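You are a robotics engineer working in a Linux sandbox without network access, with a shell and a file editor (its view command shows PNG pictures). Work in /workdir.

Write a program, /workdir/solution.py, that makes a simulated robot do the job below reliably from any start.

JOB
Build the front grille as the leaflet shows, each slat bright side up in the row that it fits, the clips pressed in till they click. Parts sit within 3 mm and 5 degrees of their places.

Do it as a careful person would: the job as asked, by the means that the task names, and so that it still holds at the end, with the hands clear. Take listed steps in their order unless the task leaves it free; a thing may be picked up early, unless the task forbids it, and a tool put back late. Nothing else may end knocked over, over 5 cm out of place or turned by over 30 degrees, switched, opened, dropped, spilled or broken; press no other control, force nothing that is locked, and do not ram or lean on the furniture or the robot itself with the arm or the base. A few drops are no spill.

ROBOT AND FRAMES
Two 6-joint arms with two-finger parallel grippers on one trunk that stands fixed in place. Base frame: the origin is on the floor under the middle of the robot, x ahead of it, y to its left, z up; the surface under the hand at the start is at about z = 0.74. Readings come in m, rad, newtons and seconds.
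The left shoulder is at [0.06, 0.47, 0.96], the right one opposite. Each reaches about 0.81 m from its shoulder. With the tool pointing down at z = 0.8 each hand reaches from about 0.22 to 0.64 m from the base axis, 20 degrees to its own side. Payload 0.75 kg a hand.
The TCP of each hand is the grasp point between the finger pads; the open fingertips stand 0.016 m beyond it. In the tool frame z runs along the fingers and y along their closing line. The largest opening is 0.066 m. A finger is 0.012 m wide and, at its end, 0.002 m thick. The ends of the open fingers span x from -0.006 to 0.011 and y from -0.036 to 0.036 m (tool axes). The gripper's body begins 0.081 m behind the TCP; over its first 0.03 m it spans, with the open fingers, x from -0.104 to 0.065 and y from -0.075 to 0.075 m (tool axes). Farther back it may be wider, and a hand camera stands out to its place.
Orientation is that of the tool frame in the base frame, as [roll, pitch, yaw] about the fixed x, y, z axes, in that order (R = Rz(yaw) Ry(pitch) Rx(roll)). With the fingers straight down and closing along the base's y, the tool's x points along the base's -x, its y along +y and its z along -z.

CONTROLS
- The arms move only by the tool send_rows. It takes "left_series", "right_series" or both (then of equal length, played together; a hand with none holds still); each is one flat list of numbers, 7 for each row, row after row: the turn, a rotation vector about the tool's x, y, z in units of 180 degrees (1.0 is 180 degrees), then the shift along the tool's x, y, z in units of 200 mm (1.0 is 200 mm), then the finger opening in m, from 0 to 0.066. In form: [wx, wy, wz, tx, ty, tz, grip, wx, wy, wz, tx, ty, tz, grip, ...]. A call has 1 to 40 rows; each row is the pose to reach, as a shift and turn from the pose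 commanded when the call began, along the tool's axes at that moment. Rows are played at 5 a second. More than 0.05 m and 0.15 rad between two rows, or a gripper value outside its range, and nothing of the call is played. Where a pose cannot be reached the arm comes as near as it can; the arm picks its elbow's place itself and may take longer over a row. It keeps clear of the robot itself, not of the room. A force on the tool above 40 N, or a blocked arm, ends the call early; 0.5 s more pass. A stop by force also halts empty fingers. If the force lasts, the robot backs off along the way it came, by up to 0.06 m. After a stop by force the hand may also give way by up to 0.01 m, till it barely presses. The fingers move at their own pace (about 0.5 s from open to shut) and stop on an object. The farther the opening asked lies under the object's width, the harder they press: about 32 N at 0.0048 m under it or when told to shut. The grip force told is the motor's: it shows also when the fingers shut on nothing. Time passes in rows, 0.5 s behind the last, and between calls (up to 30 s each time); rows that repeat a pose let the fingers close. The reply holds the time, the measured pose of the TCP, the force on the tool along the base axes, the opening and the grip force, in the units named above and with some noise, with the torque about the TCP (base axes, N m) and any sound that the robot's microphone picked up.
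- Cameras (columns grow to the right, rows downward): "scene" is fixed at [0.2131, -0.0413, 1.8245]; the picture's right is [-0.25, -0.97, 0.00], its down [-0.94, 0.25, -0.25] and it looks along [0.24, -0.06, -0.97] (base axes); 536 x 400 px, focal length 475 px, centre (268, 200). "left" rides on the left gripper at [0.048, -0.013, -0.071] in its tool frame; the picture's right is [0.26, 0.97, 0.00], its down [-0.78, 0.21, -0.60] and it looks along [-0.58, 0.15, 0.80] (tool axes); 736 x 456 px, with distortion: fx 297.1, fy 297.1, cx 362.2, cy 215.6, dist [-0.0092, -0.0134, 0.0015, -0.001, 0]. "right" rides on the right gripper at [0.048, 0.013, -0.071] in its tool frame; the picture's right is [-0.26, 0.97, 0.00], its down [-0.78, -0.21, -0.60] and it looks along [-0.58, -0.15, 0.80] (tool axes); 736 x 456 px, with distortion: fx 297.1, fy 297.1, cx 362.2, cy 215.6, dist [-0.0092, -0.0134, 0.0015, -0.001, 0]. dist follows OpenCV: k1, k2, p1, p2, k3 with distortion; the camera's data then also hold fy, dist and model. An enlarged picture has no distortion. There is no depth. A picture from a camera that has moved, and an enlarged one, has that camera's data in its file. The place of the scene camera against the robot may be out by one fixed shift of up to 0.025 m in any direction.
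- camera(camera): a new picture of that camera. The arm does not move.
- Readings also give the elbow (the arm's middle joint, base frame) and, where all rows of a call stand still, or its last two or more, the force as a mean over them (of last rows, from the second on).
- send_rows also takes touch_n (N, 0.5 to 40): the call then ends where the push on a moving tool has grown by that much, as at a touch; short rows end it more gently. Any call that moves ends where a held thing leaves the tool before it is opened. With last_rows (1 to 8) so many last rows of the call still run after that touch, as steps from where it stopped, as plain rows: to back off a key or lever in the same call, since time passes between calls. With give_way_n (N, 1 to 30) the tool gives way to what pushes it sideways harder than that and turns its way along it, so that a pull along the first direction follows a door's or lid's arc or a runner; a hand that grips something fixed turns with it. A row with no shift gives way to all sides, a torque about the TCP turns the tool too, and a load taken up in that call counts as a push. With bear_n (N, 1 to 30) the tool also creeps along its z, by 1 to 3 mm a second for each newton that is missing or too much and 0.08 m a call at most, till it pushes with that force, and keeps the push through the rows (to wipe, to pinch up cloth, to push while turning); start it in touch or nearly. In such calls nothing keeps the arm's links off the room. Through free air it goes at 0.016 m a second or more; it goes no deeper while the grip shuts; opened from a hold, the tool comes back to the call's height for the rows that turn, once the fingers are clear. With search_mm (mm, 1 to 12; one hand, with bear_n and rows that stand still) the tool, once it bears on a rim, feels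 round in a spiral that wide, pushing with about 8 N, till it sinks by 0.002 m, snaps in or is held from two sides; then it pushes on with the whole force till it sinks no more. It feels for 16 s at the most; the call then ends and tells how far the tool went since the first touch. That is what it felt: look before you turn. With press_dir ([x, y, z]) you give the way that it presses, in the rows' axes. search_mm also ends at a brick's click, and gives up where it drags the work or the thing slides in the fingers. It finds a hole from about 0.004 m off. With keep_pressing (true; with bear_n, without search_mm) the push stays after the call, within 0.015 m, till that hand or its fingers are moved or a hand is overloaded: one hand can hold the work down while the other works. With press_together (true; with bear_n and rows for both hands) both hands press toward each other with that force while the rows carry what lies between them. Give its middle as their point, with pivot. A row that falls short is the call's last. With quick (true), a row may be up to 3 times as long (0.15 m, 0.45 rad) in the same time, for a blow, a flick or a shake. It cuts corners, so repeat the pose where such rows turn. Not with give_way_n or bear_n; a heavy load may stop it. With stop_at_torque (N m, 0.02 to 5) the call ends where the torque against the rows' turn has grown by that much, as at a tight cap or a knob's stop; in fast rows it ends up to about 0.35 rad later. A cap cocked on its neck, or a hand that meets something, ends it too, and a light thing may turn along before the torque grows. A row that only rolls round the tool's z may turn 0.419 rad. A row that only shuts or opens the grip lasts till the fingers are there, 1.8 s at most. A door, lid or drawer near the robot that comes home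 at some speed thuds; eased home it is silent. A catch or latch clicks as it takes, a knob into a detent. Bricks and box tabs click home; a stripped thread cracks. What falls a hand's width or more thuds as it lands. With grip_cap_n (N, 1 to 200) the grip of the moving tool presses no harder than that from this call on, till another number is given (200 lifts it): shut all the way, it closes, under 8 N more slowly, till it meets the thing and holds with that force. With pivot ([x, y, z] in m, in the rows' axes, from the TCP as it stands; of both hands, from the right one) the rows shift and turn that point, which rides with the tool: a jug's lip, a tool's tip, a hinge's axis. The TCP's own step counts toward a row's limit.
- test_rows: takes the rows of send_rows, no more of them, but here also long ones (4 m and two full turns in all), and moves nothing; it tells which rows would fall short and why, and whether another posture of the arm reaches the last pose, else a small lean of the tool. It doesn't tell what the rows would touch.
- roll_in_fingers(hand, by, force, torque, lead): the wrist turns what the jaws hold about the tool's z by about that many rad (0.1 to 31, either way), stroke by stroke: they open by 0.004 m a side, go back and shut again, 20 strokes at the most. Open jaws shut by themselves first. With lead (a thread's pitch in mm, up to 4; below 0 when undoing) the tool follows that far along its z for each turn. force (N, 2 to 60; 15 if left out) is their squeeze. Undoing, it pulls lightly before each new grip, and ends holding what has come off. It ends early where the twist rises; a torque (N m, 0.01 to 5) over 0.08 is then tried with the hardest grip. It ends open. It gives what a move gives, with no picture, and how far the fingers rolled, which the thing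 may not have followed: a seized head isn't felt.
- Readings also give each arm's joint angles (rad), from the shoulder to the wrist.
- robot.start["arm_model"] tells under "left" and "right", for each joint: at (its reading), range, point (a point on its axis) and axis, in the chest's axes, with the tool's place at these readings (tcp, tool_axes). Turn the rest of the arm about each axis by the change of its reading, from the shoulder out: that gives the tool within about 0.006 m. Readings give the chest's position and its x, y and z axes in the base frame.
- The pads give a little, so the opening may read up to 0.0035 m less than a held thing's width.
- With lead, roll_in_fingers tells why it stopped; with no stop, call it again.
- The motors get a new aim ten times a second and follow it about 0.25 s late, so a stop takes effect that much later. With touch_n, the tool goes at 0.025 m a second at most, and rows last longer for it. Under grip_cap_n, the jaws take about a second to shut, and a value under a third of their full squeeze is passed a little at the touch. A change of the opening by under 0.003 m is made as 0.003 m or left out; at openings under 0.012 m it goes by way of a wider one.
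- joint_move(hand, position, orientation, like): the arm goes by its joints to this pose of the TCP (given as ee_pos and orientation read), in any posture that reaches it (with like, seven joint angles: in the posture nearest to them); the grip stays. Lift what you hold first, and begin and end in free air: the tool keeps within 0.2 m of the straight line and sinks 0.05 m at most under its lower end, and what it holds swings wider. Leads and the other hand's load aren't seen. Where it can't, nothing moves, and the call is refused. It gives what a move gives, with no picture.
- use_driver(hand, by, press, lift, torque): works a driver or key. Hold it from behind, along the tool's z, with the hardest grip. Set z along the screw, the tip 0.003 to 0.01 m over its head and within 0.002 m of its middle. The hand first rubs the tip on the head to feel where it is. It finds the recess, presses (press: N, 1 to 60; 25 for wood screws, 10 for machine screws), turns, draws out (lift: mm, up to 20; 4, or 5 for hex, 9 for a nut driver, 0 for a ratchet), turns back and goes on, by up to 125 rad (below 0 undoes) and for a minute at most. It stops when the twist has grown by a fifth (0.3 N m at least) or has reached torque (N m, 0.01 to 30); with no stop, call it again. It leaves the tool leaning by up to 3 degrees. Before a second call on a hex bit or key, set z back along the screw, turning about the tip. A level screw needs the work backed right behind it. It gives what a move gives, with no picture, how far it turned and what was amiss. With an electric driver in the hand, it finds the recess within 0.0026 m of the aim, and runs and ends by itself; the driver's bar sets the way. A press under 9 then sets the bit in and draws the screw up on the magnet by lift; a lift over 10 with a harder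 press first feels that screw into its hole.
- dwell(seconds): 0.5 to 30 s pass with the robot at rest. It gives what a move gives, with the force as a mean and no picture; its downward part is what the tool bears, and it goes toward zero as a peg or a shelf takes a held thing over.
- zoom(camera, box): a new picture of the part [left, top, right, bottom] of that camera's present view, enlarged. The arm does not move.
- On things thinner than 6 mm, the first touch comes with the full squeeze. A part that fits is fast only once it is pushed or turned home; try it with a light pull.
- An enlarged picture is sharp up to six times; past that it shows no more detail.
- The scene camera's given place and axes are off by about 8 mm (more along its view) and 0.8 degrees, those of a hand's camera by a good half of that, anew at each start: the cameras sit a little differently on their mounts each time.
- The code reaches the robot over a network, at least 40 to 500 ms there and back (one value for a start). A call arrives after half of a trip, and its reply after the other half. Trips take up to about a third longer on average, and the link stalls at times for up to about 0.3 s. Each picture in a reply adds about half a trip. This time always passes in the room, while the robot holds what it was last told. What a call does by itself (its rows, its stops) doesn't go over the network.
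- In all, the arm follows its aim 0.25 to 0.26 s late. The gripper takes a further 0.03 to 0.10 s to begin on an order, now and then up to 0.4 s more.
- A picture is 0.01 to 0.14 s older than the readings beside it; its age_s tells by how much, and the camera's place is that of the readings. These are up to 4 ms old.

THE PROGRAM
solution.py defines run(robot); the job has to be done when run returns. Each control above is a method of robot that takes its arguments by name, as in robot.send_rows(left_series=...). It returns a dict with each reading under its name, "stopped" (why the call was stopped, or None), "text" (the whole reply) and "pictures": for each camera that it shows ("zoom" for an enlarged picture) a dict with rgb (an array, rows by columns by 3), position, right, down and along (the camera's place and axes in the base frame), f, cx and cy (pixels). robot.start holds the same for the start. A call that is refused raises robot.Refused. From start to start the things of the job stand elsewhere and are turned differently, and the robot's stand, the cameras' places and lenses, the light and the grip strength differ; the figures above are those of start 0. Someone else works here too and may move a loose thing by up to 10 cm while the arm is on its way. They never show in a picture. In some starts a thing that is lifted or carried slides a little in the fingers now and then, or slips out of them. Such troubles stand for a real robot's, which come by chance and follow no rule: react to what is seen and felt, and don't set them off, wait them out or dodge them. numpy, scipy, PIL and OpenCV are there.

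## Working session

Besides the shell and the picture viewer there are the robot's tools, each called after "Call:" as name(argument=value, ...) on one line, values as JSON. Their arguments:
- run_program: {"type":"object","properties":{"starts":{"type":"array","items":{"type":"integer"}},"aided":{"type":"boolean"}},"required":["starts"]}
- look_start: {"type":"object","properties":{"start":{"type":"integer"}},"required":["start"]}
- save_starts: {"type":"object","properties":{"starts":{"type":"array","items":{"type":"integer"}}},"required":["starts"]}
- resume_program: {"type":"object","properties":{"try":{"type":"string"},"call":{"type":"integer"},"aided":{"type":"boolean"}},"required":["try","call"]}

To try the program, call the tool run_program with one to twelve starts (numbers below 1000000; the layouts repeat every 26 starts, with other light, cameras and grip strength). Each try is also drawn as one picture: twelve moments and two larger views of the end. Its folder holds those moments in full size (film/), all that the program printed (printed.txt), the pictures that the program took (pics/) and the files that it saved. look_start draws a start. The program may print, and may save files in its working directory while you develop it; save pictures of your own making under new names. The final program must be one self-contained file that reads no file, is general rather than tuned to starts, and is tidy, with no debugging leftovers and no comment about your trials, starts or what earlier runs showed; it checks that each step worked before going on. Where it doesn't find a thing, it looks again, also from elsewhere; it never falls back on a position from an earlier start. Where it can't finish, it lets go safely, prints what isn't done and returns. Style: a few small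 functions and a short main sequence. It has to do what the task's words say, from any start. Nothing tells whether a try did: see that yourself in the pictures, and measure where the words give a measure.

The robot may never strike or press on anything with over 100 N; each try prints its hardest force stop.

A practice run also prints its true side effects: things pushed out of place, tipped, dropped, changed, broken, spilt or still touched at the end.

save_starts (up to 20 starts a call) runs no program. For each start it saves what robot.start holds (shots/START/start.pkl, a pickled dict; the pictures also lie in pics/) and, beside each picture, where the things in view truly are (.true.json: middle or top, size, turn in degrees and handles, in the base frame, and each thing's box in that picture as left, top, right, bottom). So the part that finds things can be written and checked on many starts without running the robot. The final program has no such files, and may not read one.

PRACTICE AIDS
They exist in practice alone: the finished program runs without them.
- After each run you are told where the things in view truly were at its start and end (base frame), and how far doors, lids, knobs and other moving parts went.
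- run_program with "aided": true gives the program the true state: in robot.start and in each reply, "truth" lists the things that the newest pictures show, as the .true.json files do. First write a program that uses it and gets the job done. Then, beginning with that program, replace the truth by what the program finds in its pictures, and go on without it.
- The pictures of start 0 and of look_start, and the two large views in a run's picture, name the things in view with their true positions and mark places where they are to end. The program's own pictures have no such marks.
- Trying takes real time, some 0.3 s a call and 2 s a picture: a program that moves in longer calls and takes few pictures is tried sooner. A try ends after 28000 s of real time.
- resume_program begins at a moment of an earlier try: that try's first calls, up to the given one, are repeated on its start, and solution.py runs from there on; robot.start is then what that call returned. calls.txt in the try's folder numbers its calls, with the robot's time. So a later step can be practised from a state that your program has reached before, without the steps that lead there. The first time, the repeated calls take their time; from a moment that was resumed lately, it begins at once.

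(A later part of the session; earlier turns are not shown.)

View /workdir/tmp/chk1166.png

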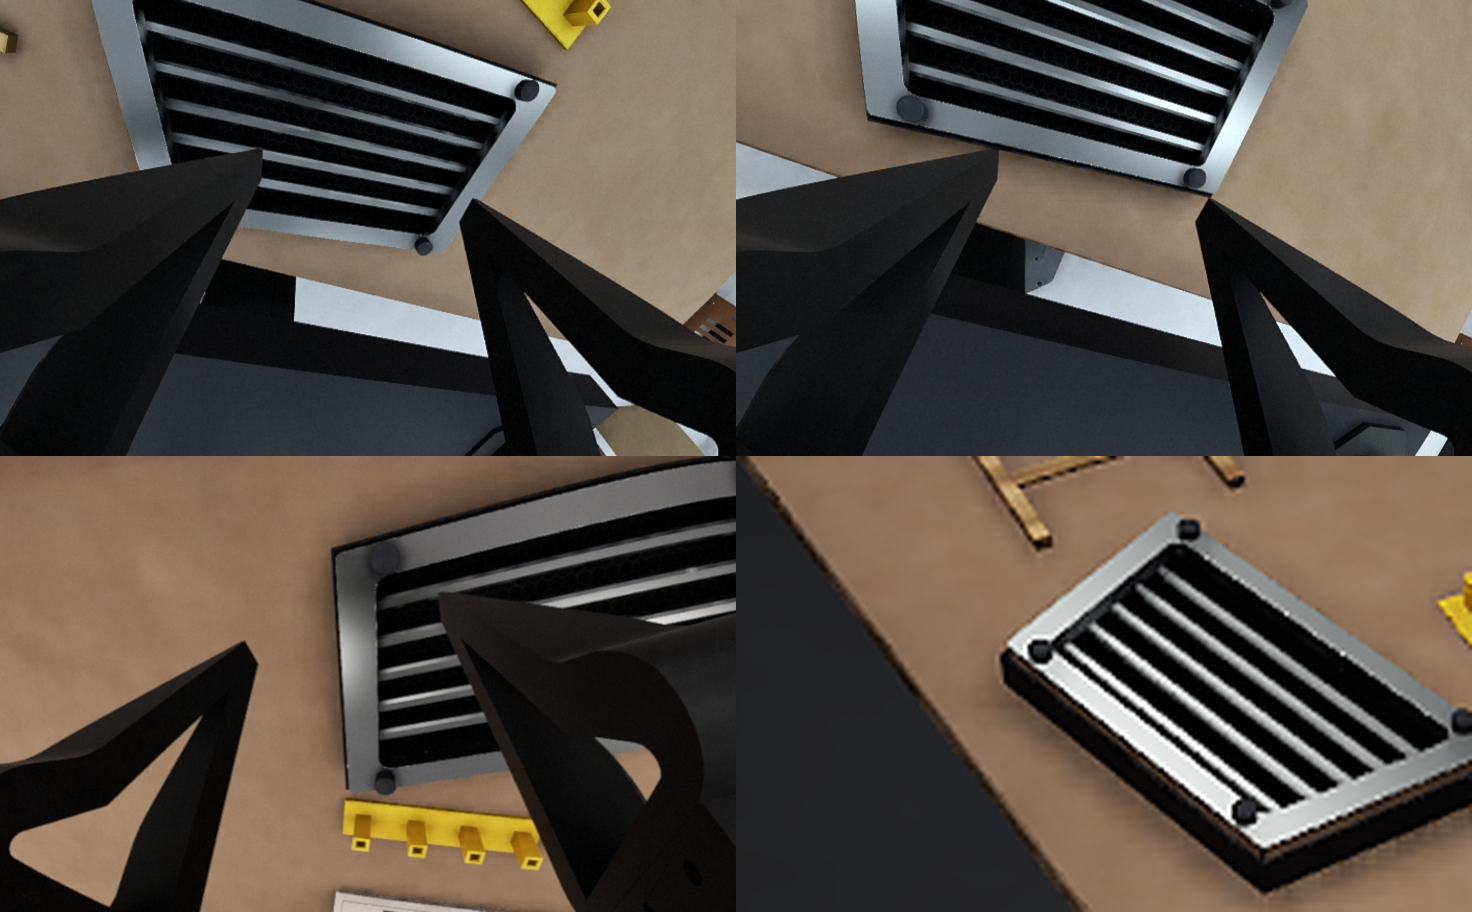

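```bash
cd /workdir && sed -n 1,312p solution.py
```

```text
"""Builds the front grille: five slats, the surround and four push clips.

The arms calibrate themselves on the frame's honeycomb. Parts are found with the scene
camera, measured with the hand cameras, and looked at again after every step.
Poses are 4x4 matrices; lengths are in metres.
"""
import collections
import contextlib
import copy
import heapq
import itertools
from functools import lru_cache, partial

import cv2
import numpy as np
from numpy.linalg import inv, norm
from scipy.ndimage import maximum_filter1d
from scipy.optimize import least_squares, minimize
from scipy.spatial import ConvexHull, cKDTree
from scipy.spatial.transform import Rotation

TABLE = 0.74
X, Y, Z = np.eye(3)


class Trouble(Exception):
    """A step did not go as planned."""


# ---------------------------------------------------------------- geometry

def pose(position=(0, 0, 0), turn=(0, 0, 0)):
    T = np.eye(4)
    T[:3, :3] = cv2.Rodrigues(np.array(turn, float))[0]
    T[:3, 3] = position
    return T


def turned(axis, degrees):
    return pose(turn=np.multiply(axis, np.radians(degrees)))


def turn_of(T):
    return cv2.Rodrigues(np.ascontiguousarray(T[:3, :3]))[0].ravel()


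def apply(T, points):
    return np.asarray(points) @ T[:3, :3].T + T[:3, 3]


def stepped(T, step):
    """T shifted by step[:3] and turned about its own origin by step[3:], in world axes."""
    return pose(T[:3, 3] + step[:3], step[3:]) @ pose(-T[:3, 3]) @ T


def step_to(A, B):
    return np.r_[B[:3, 3] - A[:3, 3], turn_of(B @ inv(A))]


def raised(T, height):
    return pose(height * Z) @ T


def unit(vector):
    return vector / norm(vector, axis=-1, keepdims=True)


def axes_along(position, way):
    """The pose whose x axis points that way and whose y axis is level."""
    T, level = pose(position), unit(np.cross(Z, way))
    T[:3, :3] = np.c_[unit(way), level, np.cross(unit(way), level)]
    return T


def yaw_of(T):
    return np.arctan2(T[1, 0], T[0, 0])


def prism(corners, low, high):
    return np.array([[x, y, z] for z in (low, high) for x, y in corners])


def rectangle(half_x, half_y):
    return np.array([[1, 1], [-1, 1], [-1, -1], [1, -1]]) * [half_x, half_y]


def box(low, high):
    return np.array(list(itertools.product(*zip(low, high))), float)


def circle(radius, count=16):
    angles = np.arange(count) * 2 * np.pi / count
    return radius * np.c_[np.cos(angles), np.sin(angles)]


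def along(starts, ends, spacing):
    """Evenly spaced points on segments, and each point's direction."""
    points, ways = [], []
    for a, b in zip(starts, ends):
        count = max(1, round(norm(b - a) / spacing))
        points.append(a + np.outer((np.arange(count) + 0.5) / count, b - a))
        ways.append(np.tile(unit(b - a), (count, 1)))
    return np.vstack(points), np.vstack(ways)


class Body:
    """Convex solids, each given by its corners."""

    def __init__(self, solids):
        self.solids = solids
        hulls = [ConvexHull(corners) for corners in solids]
        self.planes = [np.unique(hull.equations.round(7), axis=0) for hull in hulls]
        edges = [hull.points[sorted(pair)] for hull in hulls for face in hull.simplices
                 for pair in itertools.combinations(face, 2)]
        points = [np.linspace(a, b, 2 + min(20, int(norm(b - a) / 0.006))) for a, b in edges]
        self.points = np.unique(np.vstack(points).round(6), axis=0)
        self.middle = (self.points.min(axis=0) + self.points.max(axis=0)) / 2
        self.radius = norm(self.points - self.middle, axis=1).max()

    def distance(self, points):
        return min((planes[:, :3] @ points.T + planes[:, 3:]).max(axis=0).min() for planes in self.planes)


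def gap(a, A, b, B):
    """How far the body a at the pose A is from b at B; below zero where they overlap."""
    T = inv(B) @ A
    apart = norm(apply(T, a.middle) - b.middle) - a.radius - b.radius
    return apart if apart > 0.03 else min(b.distance(apply(T, a.points)), a.distance(apply(inv(T), b.points)))


# ---------------------------------------------------------------- pictures

AREA = np.array([[0.2, -0.8], [0.8, 0.8]])


def camera_pose(picture):
    u, _, v = np.linalg.svd(np.c_[picture["right"], picture["down"], picture["along"]])
    T = pose(picture["position"])
    T[:3, :3] = u @ v
    return T


class View:
    """A picture with the corrected pose of its camera."""

    def __init__(self, picture, T):
        self.T, self.f = T, picture["f"]
        self.centre = np.array([picture["cx"], picture["cy"]]) - 0.5
        self.dist = picture.get("dist", np.zeros(5))
        self.rgb = cv2.GaussianBlur(picture["rgb"].astype(np.float32), (0, 0), 0.6)
        self.light = self.rgb.mean(axis=2)
        self.warmth = self.rgb[..., 0] - self.rgb[..., 2]

    def project(self, points):
        x, y, z = np.moveaxis(apply(inv(self.T), points), -1, 0)
        z = np.maximum(z, 1e-6)
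        x, y = x / z, y / z
        k1, k2, p1, p2, _ = self.dist
        r2 = np.minimum(x * x + y * y, 3)
        k = 1 + k1 * r2 + k2 * r2 * r2
        bent = [x * k + 2 * p1 * x * y + p2 * (r2 + 2 * x * x),
                y * k + 2 * p2 * x * y + p1 * (r2 + 2 * y * y)]
        return np.stack(bent, axis=-1) * self.f + self.centre

    def sample(self, image, pixels):
        """The image at a two-dimensional array of pixels; NaN outside the picture."""
        pixels = np.clip(pixels, -9, 9999).astype(np.float32)
        return cv2.remap(image, pixels, None, cv2.INTER_LINEAR, borderValue=(np.nan,) * 3)

    def without(self, T, solids, margin, keep=False):
        """A copy in which convex solids at T are blanked out, but for the pixels to keep."""
        mask = np.zeros(self.light.shape, np.uint8)
        for corners in solids:
            points = apply(T, along(*silhouette(self, T, [corners]), 0.002)[0])
            pixels = self.project(points[apply(inv(self.T), points)[:, 2] > 0.004])
            if len(pixels):
                cv2.fillConvexPoly(mask, cv2.convexHull(np.int32(pixels)), 1)
        mask = cv2.dilate(mask, np.ones((2 * margin + 1,) * 2)) > keep
        view = copy.copy(self)
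        view.rgb = np.where(mask[..., None], np.float32(np.nan), self.rgb)
        view.light, view.warmth = view.rgb.mean(axis=2), view.rgb[..., 0] - view.rgb[..., 2]
        return view


def changes(view, earlier):
    """The pixels in which two pictures of a fixed camera differ."""
    ratio = cv2.GaussianBlur(np.log((view.light + 15) / (earlier.light + 15)), (0, 0), 1.5)
    return cv2.dilate(np.uint8(abs(ratio - np.median(ratio)) > 0.2), np.ones((3, 3)))


def usual(view, image):
    """The image's value on the bare table."""
    top = view.sample(np.dstack([image, view.warmth / (view.light + 20)]), view.project(grid(*AREA, TABLE, 0.005)))
    return np.median(top[..., 0][top[..., 1] > 0.12])


def greyness(view):
    """One on metal, paper and black plastic; zero on the table."""
    return np.nan_to_num(np.clip(1.5 - 2 * view.warmth / usual(view, view.warmth), 0, 1))


def blackness(view):
    return np.clip(2.5 - 4 * view.rgb[..., 0] / usual(view, view.rgb[..., 0]), 0, 1)


def duskiness(view):
    """One on a clip's shade, which is lighter than the honeycomb and darker than the slats."""
    shade = view.rgb[..., 0] / usual(view, view.rgb[..., 0])
    return np.minimum(shade / 0.04 - 0.75, 3 - shade / 0.15).clip(0, 1)


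def yellowness(view):
    return np.nan_to_num(view.warmth / (view.rgb[..., 0] + 20))


def narrow(view, image, width):
    """The image without the things in it that are wider than width."""
    radius = int(width / 2 * view.f / (view.T[2, 3] - TABLE) * abs(view.T[2, 2]))
    return cv2.morphologyEx(image, cv2.MORPH_TOPHAT, np.ones((2 * radius + 1,) * 2))


def grid(low, high, height, cell):
    xs, ys = np.meshgrid(np.arange(low[0], high[0], cell), np.arange(low[1], high[1], cell))
    return np.dstack([xs, ys, np.full(xs.shape, height)])


def silhouette(view, T, solids):
    """The outlines of convex solids as segments that have the outside on their left."""
    starts, ends = [], []
    for corners in solids:
        seen = apply(inv(view.T) @ T, corners)
        flat = (seen[:, :2] / np.maximum(seen[:, 2:], 0.005)).astype(np.float32)
        hull = cv2.convexHull(flat, returnPoints=False).ravel()
        starts += list(corners[hull])
        ends += list(corners[np.roll(hull, -1)])
    return starts, ends


def find_edges(view, image, points, ways, reach):
    """Where the image rises most steeply outward, near each point of an outline."""
    pixels = view.project(points)
    ahead = unit(view.project(points + 1e-4 * ways) - pixels + 1e-9)
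    outward = ahead[:, ::-1] * [1, -1]
    offsets = np.arange(-reach - 1, reach + 1.1, 0.5)
    lines = pixels[:, None] + offsets[:, None] * outward[:, None]
    profile = sum(view.sample(image, lines + k * ahead[:, None]) for k in (-1, 0, 1)) / 3
    rise = np.nan_to_num(profile[:, 4:] - profile[:, :-4])
    peak = np.clip(rise.argmax(axis=1), 1, rise.shape[1] - 2)
    before, best, after = (rise[np.arange(len(peak)), peak + k] for k in (-1, 0, 1))
    fine = np.clip(0.25 * (after - before) / np.maximum(2 * best - before - after, 1e-6), -0.5, 0.5)
    return pixels + (offsets[peak + 2] + fine)[:, None] * outward, outward, best


def fit_outline(T, views, outline, image_of, spread, reaches, spacing=0.004):
    """Refines the pose T until outline(view, T) lies on the edges in the pictures.

    spread is the uncertainty of T in its own axes. Returns the pose and the share of the
    visible outline that is borne out.
    """
    step, spread = np.zeros(6), np.asarray(spread, float) + 1e-9
    images = [image_of(view) for view in views]

    def at(step):
        return T @ pose(step[:3] * spread[:3], step[3:] * spread[3:])

    def misses(step):
        return np.concatenate([((view.project(apply(at(step), points)) - found) * outward).sum(axis=1)
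                               for view, points, found, outward in matches])

    for reach in reaches:
        matches, visible, now = [], 0, at(step)
        for view, image in zip(views, images):
            points, ways = along(*outline(view, now), spacing)
            seen = np.isfinite(view.sample(image, view.project(apply(now, points))[None])[0])
            found, outward, rise = find_edges(view, image, apply(now, points), ways @ now[:3, :3].T, reach)
            good = seen & (rise > max(4, 0.35 * np.percentile(rise, 90)))
            matches.append((view, points[good], found[good], outward[good]))
            visible += seen.sum()
        step = least_squares(lambda s: np.r_[misses(s), s], step, loss="cauchy",
                             f_scale=max(0.7, reach / 5)).x
    return at(step), (np.abs(misses(step)) < 1.2).sum() / max(visible, 12)


def shows(view, T, solids):
    """Whether the view leaves little doubt against grey solids being at T."""
    tops = [corners[corners[:, 2] > corners[:, 2].mean()] for corners in apply(T, solids)]
    spots = np.vstack([top + (top.mean(axis=0) - top) * share for top in tops for share in (0.3, 0.45, 0.6, 0.75, 0.9)])
    grey = view.sample(cv2.dilate(greyness(view), np.ones((5, 5))) + 0 * view.light, view.project(spots)[None])
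    return (grey < 0.5).sum() <= 0.3 * np.isfinite(grey).sum()


def best_matches(view, image, area, height, cell, polygons, yaws, margin):
    """The flat poses at which a shape stands out from its surroundings, with scores, best first."""
    def stamp(canvas, T, corner):
        corners = [np.int32(16 * (p @ T[:2, :2].T + T[:2, 3] - corner) / cell) for p in polygons]
        for polygon in corners:
            cv2.fillPoly(canvas, [polygon], 1, shift=4)
        return canvas, cv2.dilate(canvas, np.ones((2 * round(margin / cell) + 1,) * 2))

    top = np.nan_to_num(view.sample(image, view.project(grid(*area, height, cell))))
    radius = int((max(norm(p, axis=1).max() for p in polygons) + margin) / cell) + 2
    best, best_yaw = np.full(top.shape, -1.0), np.zeros(top.shape)
    for yaw in yaws:
        shape, wider = stamp(np.zeros((2 * radius + 1,) * 2, np.uint8), turned(Z, yaw), -radius * cell)
        kernel = shape / shape.sum() - (wider - shape) / (wider - shape).sum()
        score = cv2.filter2D(top, -1, kernel, borderType=cv2.BORDER_CONSTANT)
        best_yaw[score > best], best = yaw, np.maximum(best, score)
    while True:
        row, column = np.unravel_index(best.argmax(), best.shape)
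        T = pose([*(area[0] + cell * np.array([column, row])), height]) @ turned(Z, best_yaw[row, column])
        yield best[row, column], T
        best[stamp(np.zeros(top.shape, np.uint8), T, area[0])[1] > 0] = best[row, column] = -1
```

```bash
cd /workdir && sed -n 522,798p solution.py
```

```text
# ---------------------------------------------------------------- calibration

FRAME_OUTLINE = np.array([[191.5, 99.5], [-191.5, 99.5], [-148, -99.5], [148, -99.5]]) / 1000
FRAME_HEIGHT, FLOOR = 0.029, 0.004
CELL = np.array([0.009715, 0.00865])
FIRST_CELL = -CELL / [2, 3]
GAZE = pose(turn=-0.26 * Y)


def frame_edges(view, T):
    return silhouette(view, T, [prism(FRAME_OUTLINE, 0, FRAME_HEIGHT)])


def nearest_cell(points):
    """The honeycomb's lattice vectors nearest to the given ones."""
    row = np.round(points[..., 1] / CELL[1])
    column = np.round(points[..., 0] / CELL[0] - row / 2) + row / 2
    return np.stack([column, row], axis=-1) * CELL


def find_cells(view, frame, threshold):
    """The middles of the honeycomb's cells in the frame's axes, as the view's pose has them."""
    pixel, half, corner = 0.0005, 12, np.array([-0.2, -0.12])
    patch = grid([-half * pixel] * 2, [(half + 0.5) * pixel] * 2, 0, pixel)[..., :2]
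    sides = np.abs((patch - nearest_cell(patch)) @ circle(1, 6).T).max(axis=2)
    cell = cv2.GaussianBlur(np.float32(np.clip((sides - 0.0039) / pixel, 0, 1)), (0, 0), 1.2)
    floor = view.sample(np.log(view.light + 8), view.project(apply(frame, grid(corner, -corner, FLOOR, pixel))))
    score = cv2.matchTemplate(cv2.GaussianBlur(np.nan_to_num(floor), (0, 0), 0.7), cell, cv2.TM_CCOEFF_NORMED)
    peaks = (score == cv2.dilate(score, np.ones((11, 11)))) & (score > threshold) & (score < 0.999)
    v, u = np.array(np.nonzero(peaks[1:-1, 1:-1])) + 1
    before, after = np.c_[score[v, u - 1], score[v - 1, u]], np.c_[score[v, u + 1], score[v + 1, u]]
    fine = 0.5 * (after - before) / (2 * score[v, u, None] - before - after + 1e-9)
    return corner + (np.c_[u, v] + fine + half) * pixel


def link_cells(cells):
    """The largest patch of neighbouring cells, and where each lies in an exact lattice."""
    steps = nearest_cell(circle(CELL[0], 6))
    gaps, neighbours = cKDTree(cells).query(cells[:, None] + steps)
    best, left = {}, set(range(len(cells)))
    while len(left) > len(best):
        queue = [left.pop()]
        patch = {queue[0]: np.zeros(2)}
        for i in queue:
            for step, gap, j in zip(steps, gaps[i], neighbours[i]):
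                if gap < 0.0022 and j in left:
                    left.remove(j)
                    queue.append(j)
                    patch[j] = patch[i] + step
        best = max(best, patch, key=len)
    seen, exact = cells[list(best)], np.array(list(best.values()))
    return seen, exact + nearest_cell((seen - exact).mean(axis=0) - FIRST_CELL) + FIRST_CELL


def aim_by_honeycomb(view, frame):
    """Corrects the view's pose, up to whole cells; tells whether that worked."""
    def on_floor(cells):
        return apply(frame, np.insert(cells, 2, FLOOR, axis=1))

    def misses(step):
        view.T = stepped(start, step)
        return (view.project(on_floor(exact)) - pixels).ravel()

    for threshold in (0.45, 0.65, 0.7):
        cells = find_cells(view, frame, threshold)
        if len(cells) < 50:
            return False
        seen, exact = link_cells(cells)
        start, pixels = view.T, view.project(on_floor(seen))
        step = least_squares(misses, np.zeros(6), loss="soft_l1", f_scale=0.3, x_scale=0.01).x
        miss = np.median(np.abs(misses(step)))
    return len(seen) >= 50 and miss < 0.15


def fit_arm(arm, views, level_weight):
    """Fits the joint offsets, the base and the camera's mount to the measured camera poses."""
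    spread = np.r_[[0.1] * 6, 0.03, 0.03, 0.01, 0.02, 0.02, 0.04, [0.02] * 6]
    weights = np.r_[level_weight, level_weight, 1, 0.25, 0.25, 0.25] / 0.0002

    def misses(x):
        offsets, base, step = (x * spread).reshape(3, 6)
        arm.offsets, arm.mount = offsets, stepped(arm.given_mount, step)
        arm.base = stepped(pose(arm.shoulder), base) @ pose(-arm.shoulder)
        return np.array([step_to(arm.tool(view.q) @ arm.mount, view.T) * weights for view in views])

    x = least_squares(lambda x: np.r_[misses(x).ravel(), x], np.zeros(18), loss="soft_l1", f_scale=2).x
    return np.abs(misses(x)).max(axis=1)


def finger_edges(view, _):
    """The straight edges of both fingertips that the hand's camera sees against the table."""
    corners = np.array([[7.5, 0, 15.7], [-1.5, 0, 15.7], [-17.8, 4.5, -30], [13.5, 13.25, -10], [8.3, 2.1, 15.7]])
    a = corners / 1000 + (view.width / 2 - 0.0001) * Y
    b = a * [1, -1, 1]
    return [*a[[1, 2, 4]], *b[[0, 1, 3]]], [*a[[0, 1, 3]], *b[[1, 2, 4]]]


def viewpoints(arm, frame, count, rng):
    """Well spread arm postures from which the hand's camera sees the honeycomb."""
    postures = []
    for _ in range(1500):
        tilt, spin = rng.uniform(-0.65, 0.65, 2), rng.uniform(-np.pi, np.pi)
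        middle = apply(frame, [rng.uniform(-0.05, 0.05), 0, 0])
        gaze = pose(middle, [*tilt, 0]) @ pose(rng.uniform(0.2, 0.28) * Z, spin * Z) @ DOWN
        T = gaze @ inv(GAZE) @ pose(-arm.mount[:3, 3])
        q = arm.solve(T)
        if q is not None and norm(tilt) < 0.65 and abs(q[5]) < 2.4 and 0.29 < T[0, 3] < 0.55 and T[2, 3] > TABLE + 0.11:
            postures.append(q)
    if len(postures) < count:
        raise Trouble(f"the {arm.side} hand cannot look at the frame")
    postures = np.array(postures)
    scaled = postures / postures.std(axis=0)
    chosen = [0]
    while len(chosen) < count:
        chosen.append(cKDTree(scaled[chosen]).query(scaled)[0].argmax())
    return sorted(postures[chosen], key=lambda q: q[5])


def count_cells(arm, views, frame):
    """Shifts the views by whole cells till they agree with each other and with the frame's outline."""
    def contrast(shift):
        T, total = pose(frame[:3, :2] @ shift) @ frame, 0
        for view, (points, ways) in zip(views, outlines):
            rise = find_edges(view, view.light, apply(T, points), ways @ T[:3, :3].T, 1)[2]
            total += np.clip(rise - 15, 0, 25).sum()
        return total

    misses = [step_to(view.T, arm.tool(view.q) @ arm.mount)[:3] @ frame[:3, :2] for view in views]
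    for view, miss in zip(views, misses):
        view.T = pose(frame[:3, :2] @ nearest_cell(miss - misses[0] + nearest_cell(misses[0]))) @ view.T
    outlines = [along(*frame_edges(view, frame), 0.01) for view in views]
    shifts = np.unique(nearest_cell(grid([-0.06] * 2, [0.06] * 2, 0, 0.004)).reshape(-1, 2), axis=0)
    shift = max(shifts, key=contrast)
    for view in views:
        view.T = pose(-frame[:3, :2] @ shift) @ view.T


def watch_honeycomb(bench, arm, frame):
    """Views of the honeycomb from many postures, each with its camera's pose worked out."""
    views = []
    for q in viewpoints(arm, frame, 11, np.random.default_rng(0)):
        bench.travel(arm, q)
        arm.rest()
        view = arm.look()
        if aim_by_honeycomb(view, frame):
            views.append(view)
    return views


def calibrate(arm, views, frame):
    """Makes the true pose of the arm's camera known against the frame."""
    fit_arm(arm, views, 0)
    views = [arm.unfingered(view) for view in views]
    count_cells(arm, views, frame)
    misses = fit_arm(arm, views, 1)
    return np.median(misses) < 4


def find_fingers(bench, arm):
    """Makes the fingers' true place known against the hand's camera."""
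    spot = pose([0.42, 1.3 * arm.shoulder[1], TABLE + 0.14]) @ DOWN
    bench.travel(arm, arm.solve(spot))
    views = []
    for width in (0.04, OPEN):
        arm.set_grip(width)
        views.append(arm.look((184, 90, 552, 318)))
        views[-1].T = arm.mount
    fingers, share = fit_outline(np.eye(4), views, finger_edges, lambda view: view.light,
                                 [0.001] * 3 + [0.004, 0.004, 0.05], (20, 8, 3, 3), 0.001)
    if share > 0.5:
        arm.tip, arm.mount = fingers, inv(fingers) @ arm.mount


# ---------------------------------------------------------------- finding things

SLAT_LENGTHS = [0.330, 0.318, 0.306, 0.294, 0.282]
SURROUND_OUTER = np.array([[186, 95], [-186, 95], [-145, -95], [145, -95]]) / 1000
SURROUND_INNER = np.array([[155, 75], [-155, 75], [-123, -75], [123, -75]]) / 1000
SURROUND_HEIGHT = 0.015
RAILS = [np.r_[SURROUND_OUTER[[k - 1, k]], SURROUND_INNER[[k, k - 1]]] for k in range(4)]
SURROUND_SOLIDS = [prism(rail, 0, SURROUND_HEIGHT) for rail in RAILS]
HOLES = [[0.1517, 0.085], [-0.1517, 0.085], [0.1143, -0.085], [-0.1143, -0.085]]
CLIP_SOLIDS = [prism(circle(0.0087), 0, 0.0098), prism(circle(0.0031, 8), -0.026, 0)]
POSTS = 0.055 * np.outer([-1.5, -0.5, 0.5, 1.5], X)
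STAND_SOLIDS = [prism(rectangle(0.103, 0.024), 0, 0.003),
                *(prism(rectangle(0.0083, 0.0083), 0, 0.034) + post for post in POSTS)]
REST_BARS = [rectangle(0.007, 0.095) + [x, 0] for x in (-0.085, 0.085)]
LEAFLET_SOLID = np.array([[x, y, z] for x, z in ((0, 0), (0.193, 0), (0.085, 0.275)) for y in (-0.21, 0.21)])


def spot(view, image, height, cell, polygons, yaws, area=AREA):
    """The score and the pose on the table of the best match for a shape at this height."""
    score, T = next(best_matches(view, image, area, TABLE + height, cell, polygons, yaws, 0.012))
    return score, raised(T, -height)


def off_frame(view):
    """Low on the dark frame, and no higher on anything else than on the table."""
    image = view.warmth + view.light / 2
    return np.minimum(image, usual(view, image))


def fit_frame(T, views, spread, reaches=(14, 6, 3, 3)):
    return fit_outline(T, views, frame_edges, off_frame, spread, reaches)


def spot_frame(view, area, spread):
    """The pose of the dark blot that is most like the frame, and the share of its outline that is borne out."""
    blots = best_matches(view, narrow(view, greyness(view), 0.3), area, TABLE + FRAME_HEIGHT / 2, 0.004,
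                         [FRAME_OUTLINE], range(0, 360, 3), 0.012)
    inside, fits = grid([-0.12, -0.05], [0.12, 0.05], FLOOR, 0.004), []
    for (score, guess), spin in itertools.product(itertools.islice(blots, 4), (0, 180)):
        guess = raised(guess, -FRAME_HEIGHT / 2) @ turned(Z, spin)
        T, share = fit_frame(guess, [view], spread)
        dark = np.nan_to_num(view.sample(blackness(view), view.project(apply(T, inside)))).mean()
        fits.append((score * dark * share ** 2, T, share))
    return max(fits, key=lambda fit: fit[0])[1:]


def fit_stand(views, T, reach):
    return fit_outline(T, views, lambda view, T: silhouette(view, T, STAND_SOLIDS), lambda view: -view.warmth,
                       [0.003, 0.003, 0, 0, 0, 0.03], (reach, 3, 2), 0.002)[0]


def spot_stand(view):
    image = np.clip(4 * yellowness(view) - 1.6, 0, 1)
    score, T = spot(view, image, 0.005, 0.002, [STAND_SOLIDS[0][:4, :2]], range(0, 180, 3))
    return score, fit_stand([view], T, 5)


def spot_rest(view):
    image = np.clip(np.nan_to_num(view.warmth) / usual(view, view.warmth) - 1, 0, 0.3) / 0.3
    return spot(view, image * (yellowness(view) < 0.55), 0.012, 0.002, REST_BARS, range(0, 180, 3))


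def spot_leaflet(view, frame):
    """The leaflet's front edge beyond the frame, with table before it and paper behind it."""
    pale = np.clip(1.6 - 2 * yellowness(view) / usual(view, yellowness(view)), 0, 1)
    image, options = pale - narrow(view, pale, 0.05), []
    for yaw in range(-40, 41, 2):
        spots = apply(pose([0.72, 0, TABLE]) @ turned(Z, yaw), grid([-0.3, -0.7], [0.3, 0.7], 0, 0.004))
        strips = cv2.blur(np.nan_to_num(view.sample(image, view.project(spots))), (5, 105))
        rise = np.roll(strips, -3, axis=1) - np.roll(strips, 3, axis=1)
        score = (rise - spots[..., 0] + 0.7) * (abs(spots[..., :2] - [0.74, frame[1, 3]]) < [0.12, 0.25]).all(axis=2)
        options.append((score.max(), pose(spots.reshape(-1, 3)[score.argmax()]) @ turned(Z, yaw)))
    return max(options, key=lambda option: option[0])


def spot_surround(view):
    return spot(view, narrow(view, greyness(view), 0.07), SURROUND_HEIGHT, 0.004, RAILS, range(0, 360, 3))


def spot_slats(view, area=AREA):
    """Rough poses and lengths of the grey bars in a view."""
    image, steps, found = narrow(view, greyness(view), 0.05), np.arange(-0.25, 0.25, 0.001), []
    for score, T in best_matches(view, image, area, TABLE + 0.024, 0.002, [rectangle(0.13, 0.004)],
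                                 np.arange(0, 180, 1.5), min(0.02, 0.012 / view.T[2, 2] ** 2)):
        if score < 0.3:
            return found
        lines = apply(T, np.outer(steps, X) + 0.003 * np.outer([-1, 0, 1], Y)[:, None])
        bare = steps[~(view.sample(image, view.project(lines)).max(axis=0) > 0.5)]
        start, end = bare[bare < 0].max(initial=-1), bare[bare >= 0].min(initial=1)
        if 0.2 < end - start < 0.4:
            found.append((T @ pose((start + end) / 2 * X), end - start))


def spot_clips(view):
    """Rough places of small black things: those that stand free, then those next to what is blanked out."""
    for blank in (1, 0):
        image = narrow(view, np.nan_to_num(blackness(view), nan=blank), 0.04) * np.isfinite(view.light)
        matches = best_matches(view, image, AREA, TABLE + 0.02, 0.002, [circle(0.007)], [0], 0.014)
        for score, T in itertools.islice(matches, 6):
            if score > 0.45 and T[0, 3] > 0.24:
                yield T[:3, 3], not blank
```

```bash
cd /workdir && sed -n 955,1215p solution.py; sed -n 1275,1392p solution.py
```

```text
    dark[np.isnan(view.without(inv(side), finger_solids(0.01), 2).light)] = 0
    head = side @ pose(apply(inv(side) @ held, 0.005 * Z) * [1, 1, 0])
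    shapes = [apply(inv(head) @ held, solid)[:, :2] for solid in CLIP_SOLIDS]
    shapes = [shape[ConvexHull(shape).vertices] for shape in shapes]
    rough = np.degrees(yaw_of(match(dark, shapes, 0.0006, range(0, 360, 4))[1]))
    score, seen = match(dark, shapes, 0.0002, rough + np.arange(-4, 4.1, 0.5))
    if clear > 0.55 and score > 0.35 and norm(apply(side, seen[:3, 3]) - TIP) < 0.03:
        return side @ seen @ inv(head) @ held


# ---------------------------------------------------------------- moving about

LIFT = 0.07
DETOURS = [(0, 0), (0.04, 0.01), (0.08, 0.04), (0.14, 0.02), (0.06, 0.1), (0.14, 0.1), (0.2, 0.15), (0.25, 0.12)]
TABLE_TOP = Body([box([-1, -2, 0], [2, 2, TABLE])])
PLATFORM = Body([box([-1, -2, 0], [0.19, 2, 0.9])])
CAMERA_ERROR = [0.01, 0.01, 0.03, 0.01, 0.01, 0.05]
SLAT_GAZES = [pose(-0.055 * X), pose(0.055 * X)]
WIDE_GAZES = [pose(0.04 * Y) @ turned(X, -8), pose(-0.04 * Y) @ turned(X, 8)]
GAP_GAZES = [turned(Y, tilt) for tilt in (-25, 0, 25)]
HAND_BOXES = np.array([[[-20, -76, -98], [20, 76, -70]], [[-40, -30, -200], [32, 30, -88]],
                       [[18, -26, -92], [65, 26, -68]], [[-118, -27, -137], [-38, 27, -92]]]) / 1000


@lru_cache(maxsize=None)
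def hand_body(width):
    return Body(finger_solids(width) + [box(*corners) for corners in HAND_BOXES])


def carried(arm, T):
    """The hand at T and what it holds, each with its pose."""
    return [(hand_body(round(arm.width, 3)), T)] + ([(arm.load.body, T @ inv(arm.grasp.pose))] if arm.load else [])


def gaps(bodies, things):
    return np.array([min(gap(*body, *thing) for body in bodies) for thing in things])


class Bench:
    """Both arms, the cameras, and the things on the table, each a body with its pose."""

    def __init__(self, robot):
        self.robot, self.things = robot, {}
        self.arms = [Arm(robot, side) for side in ("left", "right")]
        self.scene_pose = camera_pose(robot.start["pictures"]["scene"])
        self.frame, self.grille = None, [prism(FRAME_OUTLINE, 0, FRAME_HEIGHT)]
        self.scene = self.earlier = self.stray = self.stand_home = None
        self.holes, self.earlier_clicks = list(HOLES), 0

    def other(self, arm):
        return self.arms[arm is self.arms[0]]

    def clicks(self):
        return sum(arm.clicks for arm in self.arms)

    def obstacles(self):
        return [*self.things.values(), (PLATFORM, np.eye(4))]

    def walls(self):
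        """What a hand in transit has to keep clear of: everything low counts as a raised table."""
        leaflet = [self.things["leaflet"]] if "leaflet" in self.things else []
        return [(TABLE_TOP, pose(0.04 * Z)), (PLATFORM, np.eye(4))] + leaflet

    def travel(self, arm, q):
        """Takes the arm to q, by a higher and nearer way where the straight one is not free."""
        if q is None:
            raise Trouble(f"a pose is out of the {arm.side} arm's reach")
        if arm.lost:
            with contextlib.suppress(self.robot.Refused):
                arm.jump(arm.goal)
        things = self.walls() + carried(self.other(arm), self.other(arm).tool())
        ends = [arm.tool(arm.goal), arm.tool(q)]
        needed = np.min([gaps(carried(arm, T), things) for T in ends], axis=0).clip(max=0.025) - 0.002
        best = -0.012, None
        for rise, back in DETOURS:
            vias = [arm.solve(pose(rise * Z + back * unit((arm.shoulder - T[:3, 3]) * [1, 1, 0])) @ T) for T in ends]
            stops = [arm.goal] + [via for via in vias if via is not None and rise] + [q]
            path = [row for a, b in zip(stops, stops[1:]) for row in arm.swing(a, b)]
            spare = min((gaps(carried(arm, arm.tool(row)), things) - needed).min() for row in path)
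            best = max(best, (spare, path), key=lambda option: option[0])
            if spare >= 0:
                break
        if best[1] is None:
            raise Trouble(f"there is no free way for the {arm.side} arm")
        if not arm.follow(best[1]):
            raise Trouble(f"the {arm.side} arm was stopped: {arm.reply['stopped']}")

    def park(self, *arms):
        for arm in arms:
            if norm(arm.goal - arm.parked) > 0.01:
                self.travel(arm, arm.parked)

    def eye_posture(self, arm, eye, gaze):
        """The posture in which the camera is at eye, whose z axis lies this far off the fingers' way."""
        return arm.solve(eye @ DOWN @ turned(Y, gaze) @ pose(-arm.mount[:3, 3]))

    def is_free(self, arm, q):
        return gaps([(hand_body(OPEN), arm.tool(q))], self.walls()).min() > 0.012

    def look_from(self, arm, q):
        self.park(self.other(arm))
        arm.grip = OPEN
        self.travel(arm, q)
        arm.rest()
        return arm.unfingered(arm.look())

    def look_across(self, T, distance, shifts):
        """Views from above with T's x axis across the picture, one for each shift; the hand leans if it must."""
        point = T[:3, 3]
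        arms = sorted(self.arms, key=lambda arm: norm(arm.shoulder - point))
        for lean, arm in itertools.product(np.arange(0, 0.8, 0.07), arms):
            above = pose(point, lean * unit(np.cross(point - arm.shoulder, Z))) @ pose(turn=yaw_of(T) * Z)
            paths = [[self.eye_posture(arm, above @ shift @ turned(Z, spin) @ pose(distance * Z), 15)
                      for shift in shifts] for spin in (90, -90)]
            paths = [path for path in paths if all(q is not None and self.is_free(arm, q) for q in path)]
            if paths:
                return [self.look_from(arm, q) for q in min(paths, key=lambda path: abs(path[0][5] - arm.goal[5]))]
        return []

    def look_around(self, point, count=3, chance=lambda: 0):
        """Close views of a point, from directions that differ as much as the arms allow."""
        def cost(option):
            arm, q, way, strain = option
            likeness = sum(max(0, 0.55 - norm(way - other)) for _, _, other, _ in chosen)
            effort = (arm is not chosen[-1][0]) + 0.15 * norm(q - chosen[-1][1]) if chosen else 0
            return strain + 12 * likeness + effort

        options, chosen, grille = [], [], Body(self.grille)
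        for arm, tilt, way, spin, gaze in itertools.product(
                self.arms, (17, 30, 42), range(0, 360, 30), range(0, 360, 45), (15, 33)):
            eye = pose(point) @ turned(Z, way) @ turned(Y, tilt) @ turned(Z, spin) @ pose(0.17 * Z)
            q = self.eye_posture(arm, eye, gaze)
            if q is not None:
                hidden = max(0, 0.006 - grille.distance(apply(inv(self.frame), np.linspace(point, eye[:3, 3], 30))))
                strain = tilt / 20 + gaze / 40 + 5 * max(0, 0.9 - q[2])
                options.append((arm, q, eye[:3, 2], strain + 400 * hidden + chance() / 4))
        for _ in range(count):
            chosen += itertools.islice((option for option in sorted(options, key=cost) if self.is_free(*option[:2])), 1)
        return [self.look_from(arm, q) for arm, q, _, _ in sorted(chosen, key=lambda option: option[0].side)]

    def side_views(self, arm):
        """Enlarged views by the scene camera of the fingers from the side, against the bare table."""
        scene, options = self.scene, []
        points = grid([0.36, -0.6], [0.53, 0.61], TABLE + 0.19, 0.08).reshape(-1, 3)
        around = scene.project(points[:, None] + grid([-0.05] * 2, [0.05] * 2, 0, 0.005).reshape(-1, 3))
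        clutter = np.nan_to_num(scene.sample(blackness(scene), around), nan=1).mean(axis=1)
        for (point, share), spin, side in itertools.product(zip(points, clutter), range(0, 360, 20), (90, -90)):
            q = arm.solve(axes_along(point, scene.T[:3, 3] - point) @ turned(X, spin) @ turned(Z, side))
            if q is not None:
                options.append((10 * share ** 0.5 + 0.4 * norm(q - arm.goal) + 5 * max(0, q[4] - 1.5), q))
        self.park(self.other(arm))
        options.sort(key=lambda option: option[0])
        for _, q in options:
            if norm(q - arm.goal) > 0.6 and self.is_free(arm, q):
                self.travel(arm, q)
                arm.rest()
                size = np.array(scene.light.shape[::-1]) / 2
                middle = np.clip(scene.project(arm.tool()[:3, 3]) / 2, size / 11, size * 10 / 11)
                window = np.r_[middle - size / 12, middle + size / 12].round()
                yield View(self.robot.zoom(camera="scene", box=window.tolist())["pictures"]["zoom"], scene.T)

    def overview(self):
        """The scene camera's whole view, put together from four enlarged quarters."""
        self.park(*self.arms)
        height, width = (size // 2 for size in self.robot.start["pictures"]["scene"]["rgb"].shape[:2])
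        quarters = [self.robot.zoom(camera="scene", box=[x, y, x + width, y + height])["pictures"]["zoom"]
                    for y in (0, height) for x in (0, width)]
        a, b, c, d = (quarter["rgb"] for quarter in quarters)
        return View(dict(quarters[0], rgb=np.vstack([np.hstack([a, b]), np.hstack([c, d])])), self.scene_pose)

    def hand_views(self):
        """The hands' views of the table, one after the other, from its middle outward."""
        for y in sorted(np.arange(-0.6, 0.61, 0.12), key=abs):
            yield from self.look_across(pose([0.48, y, TABLE]), 0.33, [np.eye(4)])

    def survey(self):
        """Takes a new overview; where it shows the bare frame elsewhere, the hands decide where that is."""
        self.scene = self.overview()
        self.earlier = self.earlier or self.scene
        hint, moved = self.frame_hint(self.scene)
        if moved and len(self.grille) == 1:
            self.measure_frame(self.look_across(hint, 0.27, SLAT_GAZES), hint)
        self.note_things(self.scene)

    def sightings(self):
        """The last overview and then, for as long as more are asked for, the hands' views.

        The leaflet is blanked out, and so is the grille, but for what has changed on it since the step began.
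        """
        def blanked(view, keep=False):
            view = view.without(self.frame, self.grille, 1, keep)
            return view.without(self.things["leaflet"][1], [LEAFLET_SOLID], 1) if "leaflet" in self.things else view

        yield blanked(self.scene, changes(self.scene, self.earlier))
        yield from map(blanked, self.hand_views())

    def frame_hint(self, view):
        """The frame's rough pose in an overview, and whether that is clearly not the known one."""
        hint, share = spot_frame(view, self.frame[:2, 3] + [[-0.33], [0.33]], [0.01, 0.01, 0, 0, 0, 0.05])
        clear = share > max(0.6, fit_frame(self.frame, [view], np.zeros(6), [3])[1] + 0.1)
        return hint, clear and 0.005 < norm(step_to(self.frame, hint) * [1, 1, 0, 0, 0, 0.15]) < 0.2

    def measure_frame(self, views, *hints):
        """Takes the frame's place from the views, and brings each of them into line with it."""
        def fit(T, views):
            return fit_frame(T, views, [0.004, 0.004, 0, 0, 0, 0.02], (9, 4, 3, 3))

        frame, share = max((fit(T, views) for T in (self.frame, *hints)), key=lambda option: option[1])
        if share > 0.57:
            self.frame = frame
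            for view in views:
                view.T = frame @ inv(fit(frame, [view])[0]) @ view.T

    def measure_stand(self, views):
        if "stand" in self.things:
            body, T = self.things["stand"]
            self.things["stand"] = body, fit_stand(views, T, 9)

    def note_things(self, view):
        """Notes where the larger things stand that a hand may meet."""
        found = {"stand": (spot_stand(view), STAND_SOLIDS),
                 "leaflet": (spot_leaflet(view, self.frame), [LEAFLET_SOLID]),
                 "rest": (spot_rest(view), [prism(bar, 0, 0.012) for bar in REST_BARS])}
        self.things = {name: (Body(solids), T) for name, ((score, T), solids) in found.items() if score > 0.15}

    def find_frame(self, views):
        """Takes the frame's place from the first of the views that shows it clearly, else from the best."""
        found = []
        for view in views:
            found.append(spot_frame(view, AREA, CAMERA_ERROR))
            if found[-1][1] > 0.85:
                break
        seen, share = max(found, key=lambda option: option[1])
        if share < 0.55:
            raise Trouble("the frame is nowhere to be seen")
        self.frame = pose([*seen[:2, 3], TABLE], yaw_of(seen) * Z)

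    def align_scene(self, scene):
        """Corrects the scene camera's pose so that it sees the frame in its known place."""
        guesses = [pose(shift) @ self.frame for shift in grid([-0.045] * 2, [0.05] * 2, 0, 0.015).reshape(-1, 3)]
        seen, share = max((fit_frame(T, [scene], CAMERA_ERROR) for T in guesses), key=lambda option: option[1])
        if share > 0.5:
            scene.T = self.scene_pose = self.frame @ inv(seen) @ scene.T

    def set_up(self, trust_scene):
        """Ties the scene camera and both arms to the frame; tells whether that worked."""
        for arm in self.arms:
            arm.jump(arm.parks[0])
        scene = self.overview()
        self.find_frame(itertools.chain([scene] if trust_scene else [], self.hand_views()))
        self.align_scene(scene)
        self.note_things(scene)
        views = []
        for arm in self.arms:
            views.append(watch_honeycomb(self, arm, self.frame))
            self.park(arm)
        scene = self.overview()
        self.note_things(scene)
        if self.frame_hint(scene)[1] or min(map(len, views)) < 7:
            return False
        if not all(calibrate(arm, seen, self.frame) for arm, seen in zip(self.arms, views)):
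    part = Part(STAND_SOLIDS, (0,))
    for post, spin in itertools.product(POSTS, range(0, 360, 90)):
        part.add_grasps(pose(post + 0.029 * Z) @ turned(Z, spin), 0.0166, 0.004, (0, 12, 24, 33, 42), 0)
    return part


def shut_fingertips():
    """A clip whose grasps are touches on the top of its head."""
    part, top = Part(CLIP_SOLIDS, range(0, 360, 15)), pose(0.0098 * Z)
    part.add_grasps(top, 0, 0, (0, 12, 24, 33), 0)
    for roll in (15, -15, 30, -30):
        part.add_grasps(top @ turned(X, roll), 0, 0, (0, 24), 2)
    return part


def tightness(least_gap):
    return (max(0, 0.004 - least_gap) / 0.0015) ** 2


def crowding(part, T, hold, things):
    """The cost of how close the hand comes to the things, and its open fingers to the part at T."""
    hands = [(hand_body(width), hold.tool) for width in (hold.opening, hold.grasp.width)]
    return tightness(min(*gaps(hands, things + [(TABLE_TOP, pose(-0.002 * Z))]), gap(*hands[0], part.body, T) + 0.002))


def eased(part, T, hold, things):
    """The hold, shifted a little away from what it comes close to."""
    options = [((norm(shift) / 0.002) ** 2, hold._replace(tool=pose(shift) @ hold.tool))
               for shift in grid([-0.002] * 2, [0.0025] * 2, 0, 0.001).reshape(-1, 3)]
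    return min(options, key=lambda option: option[0] + crowding(part, T, option[1], things))[1]


def holds(arms, part, T, things, spares, skews=(0 * Z,), held=None):
    """The best way for each arm to have each grasp on a part that lies at T.

    A hand that comes down turned by one of the skews turns the part as it shuts; a wide one may jam.
    With held, that grasp alone counts, and the joints may come closer to their limits.
    """
    found, leeway = [], LEEWAY / 2 if held else 0
    for arm, grasp in itertools.product(arms, [held] if held else part.grasps):
        options, wide = [], grasp.width > 0.015
        for twin, skew in itertools.product(part.twins, skews):
            spot = apply(T @ twin, grasp.spot)
            tool = pose(spot, skew) @ pose(-spot) @ T @ twin @ grasp.pose
            ends = [arm.solve(raised(tool, z), leeway) if tool[2, 2] < -0.55 else None for z in (-0.005, LIFT)]
            if all(q is not None for q in ends):
                strain = 8 * (1 + tool[2, 2]) + 0.1 * ends[0][5] ** 2
                strain += 30 * max(0, ends[0][1] - 1.14) + 5 * max(0, 0.9 - ends[1][2])
                awry = 10 * norm(skew) + 10 * (wide and skew.any())
                width = grasp.width + norm(skew) * (0.006 if wide else 0.014)
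                options.append((grasp.cost + strain + awry, tool, width))
        best = Hold(arm, grasp, None, None, 40)
        for cost, tool, width in sorted(options, key=lambda option: option[0]):
            for spare in spares:
                extra, opening = 400 * (spares[0] - spare), round(width + spare, 3)
                if cost + extra < best.cost:
                    hold = Hold(arm, grasp, tool, opening, cost + extra)
                    hold = hold._replace(cost=hold.cost + crowding(part, T, hold, things))
                    best = min(best, hold, key=lambda hold: hold.cost)
        if best.tool is not None:
            found.append(best)
    return found


def takes_of(arms, part, T, things):
    lying = part.is_clip and abs(T[2, 2]) < 0.9
    skews = [0.25 * (yaw * Z + tilt * T[:3, 1]) for yaw in range(-3, 4) for tilt in (-1, 0, 1)] if lying else [0 * Z]
    return holds(arms, part, T, things, [0.012, 0.007], skews)


def meeting(bench, part, giver, taker):
    """Where one hand can pass the part to the other: the cost, and the poses of both hands."""
    a, options = giver.grasp.pose, []
    for twin in part.twins:
        b = twin @ taker.grasp.pose
        if -0.75 < a[:3, 2] @ b[:3, 2] < 0.6:
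            options.append((2 * abs(a[:3, 1] @ b[:3, 1]), b))
    best = 20, None
    for cost, b in sorted(options, key=lambda option: option[0]):
        if cost >= best[0]:
            break
        cost += tightness(gap(hand_body(round(giver.grasp.width + 0.008, 3)), a,
                              hand_body(round(taker.grasp.width + 0.012, 3)), b) - 0.001)
        leftward = unit(b[:3, 2] - a[:3, 2]) * np.sign(giver.arm.shoulder[1])
        middle, up = pose((a[:3, 3] + b[:3, 3]) / 2), -unit(a[:3, 2] + b[:3, 2])
        middle[:3, :3] = np.c_[np.cross(leftward, up), leftward, up]
        for pitch, roll, x, y in itertools.product((-15, -45), (0, 20, -20), (0.42, 0.48), (0, 0.08, -0.08)):
            T = pose([x, y, TABLE + 0.18]) @ turned(Y, pitch) @ turned(X, roll) @ inv(middle)
            tools = [(arm, T @ tool @ pose(-back * Z))
                     for arm, tool in ((giver.arm, a), (taker.arm, b)) for back in (0, 0.06)]
            if cost < best[0] and all(arm.solve(tool) is not None for arm, tool in tools):
                if gaps([(part.body, T)] + [(hand_body(0.03), tool) for _, tool in tools], bench.walls()).min() > 0.02:
                    best = cost, (T @ a, T @ b)
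    return best


def plan(bench, part, takes, puts):
    """The cheapest chain of holds from a take, by way of hand-overs, to a put; empty if there is none."""
    def offer(cost, chain):
        put = ends.get((chain[-1].arm, id(chain[-1].grasp)))
        heapq.heappush(queue, (cost + min(put.cost if put else np.inf, 8 + least), next(order), cost, chain))

    ends = {(put.arm, id(put.grasp)): put for put in sorted(puts, key=lambda put: -put.cost)}
    least, queue, order, reached = min((put.cost for put in puts), default=np.inf), [], itertools.count(), set()
    for take in takes:
        offer(take.cost, [take])
    while queue and queue[0][0] < 120:
        total, _, cost, chain = heapq.heappop(queue)
        key = chain[-1].arm, id(chain[-1].grasp)
        if key in reached:
            continue
        if chain[-1].tool is None:
            extra, tools = meeting(bench, part, *chain[-2:])
            if tools:
                offer(cost + extra, chain[:-1] + [chain[-1]._replace(tool=tools)])
        elif key in ends and cost + ends[key].cost <= total:
            return chain + [ends[key]]
        else:
```

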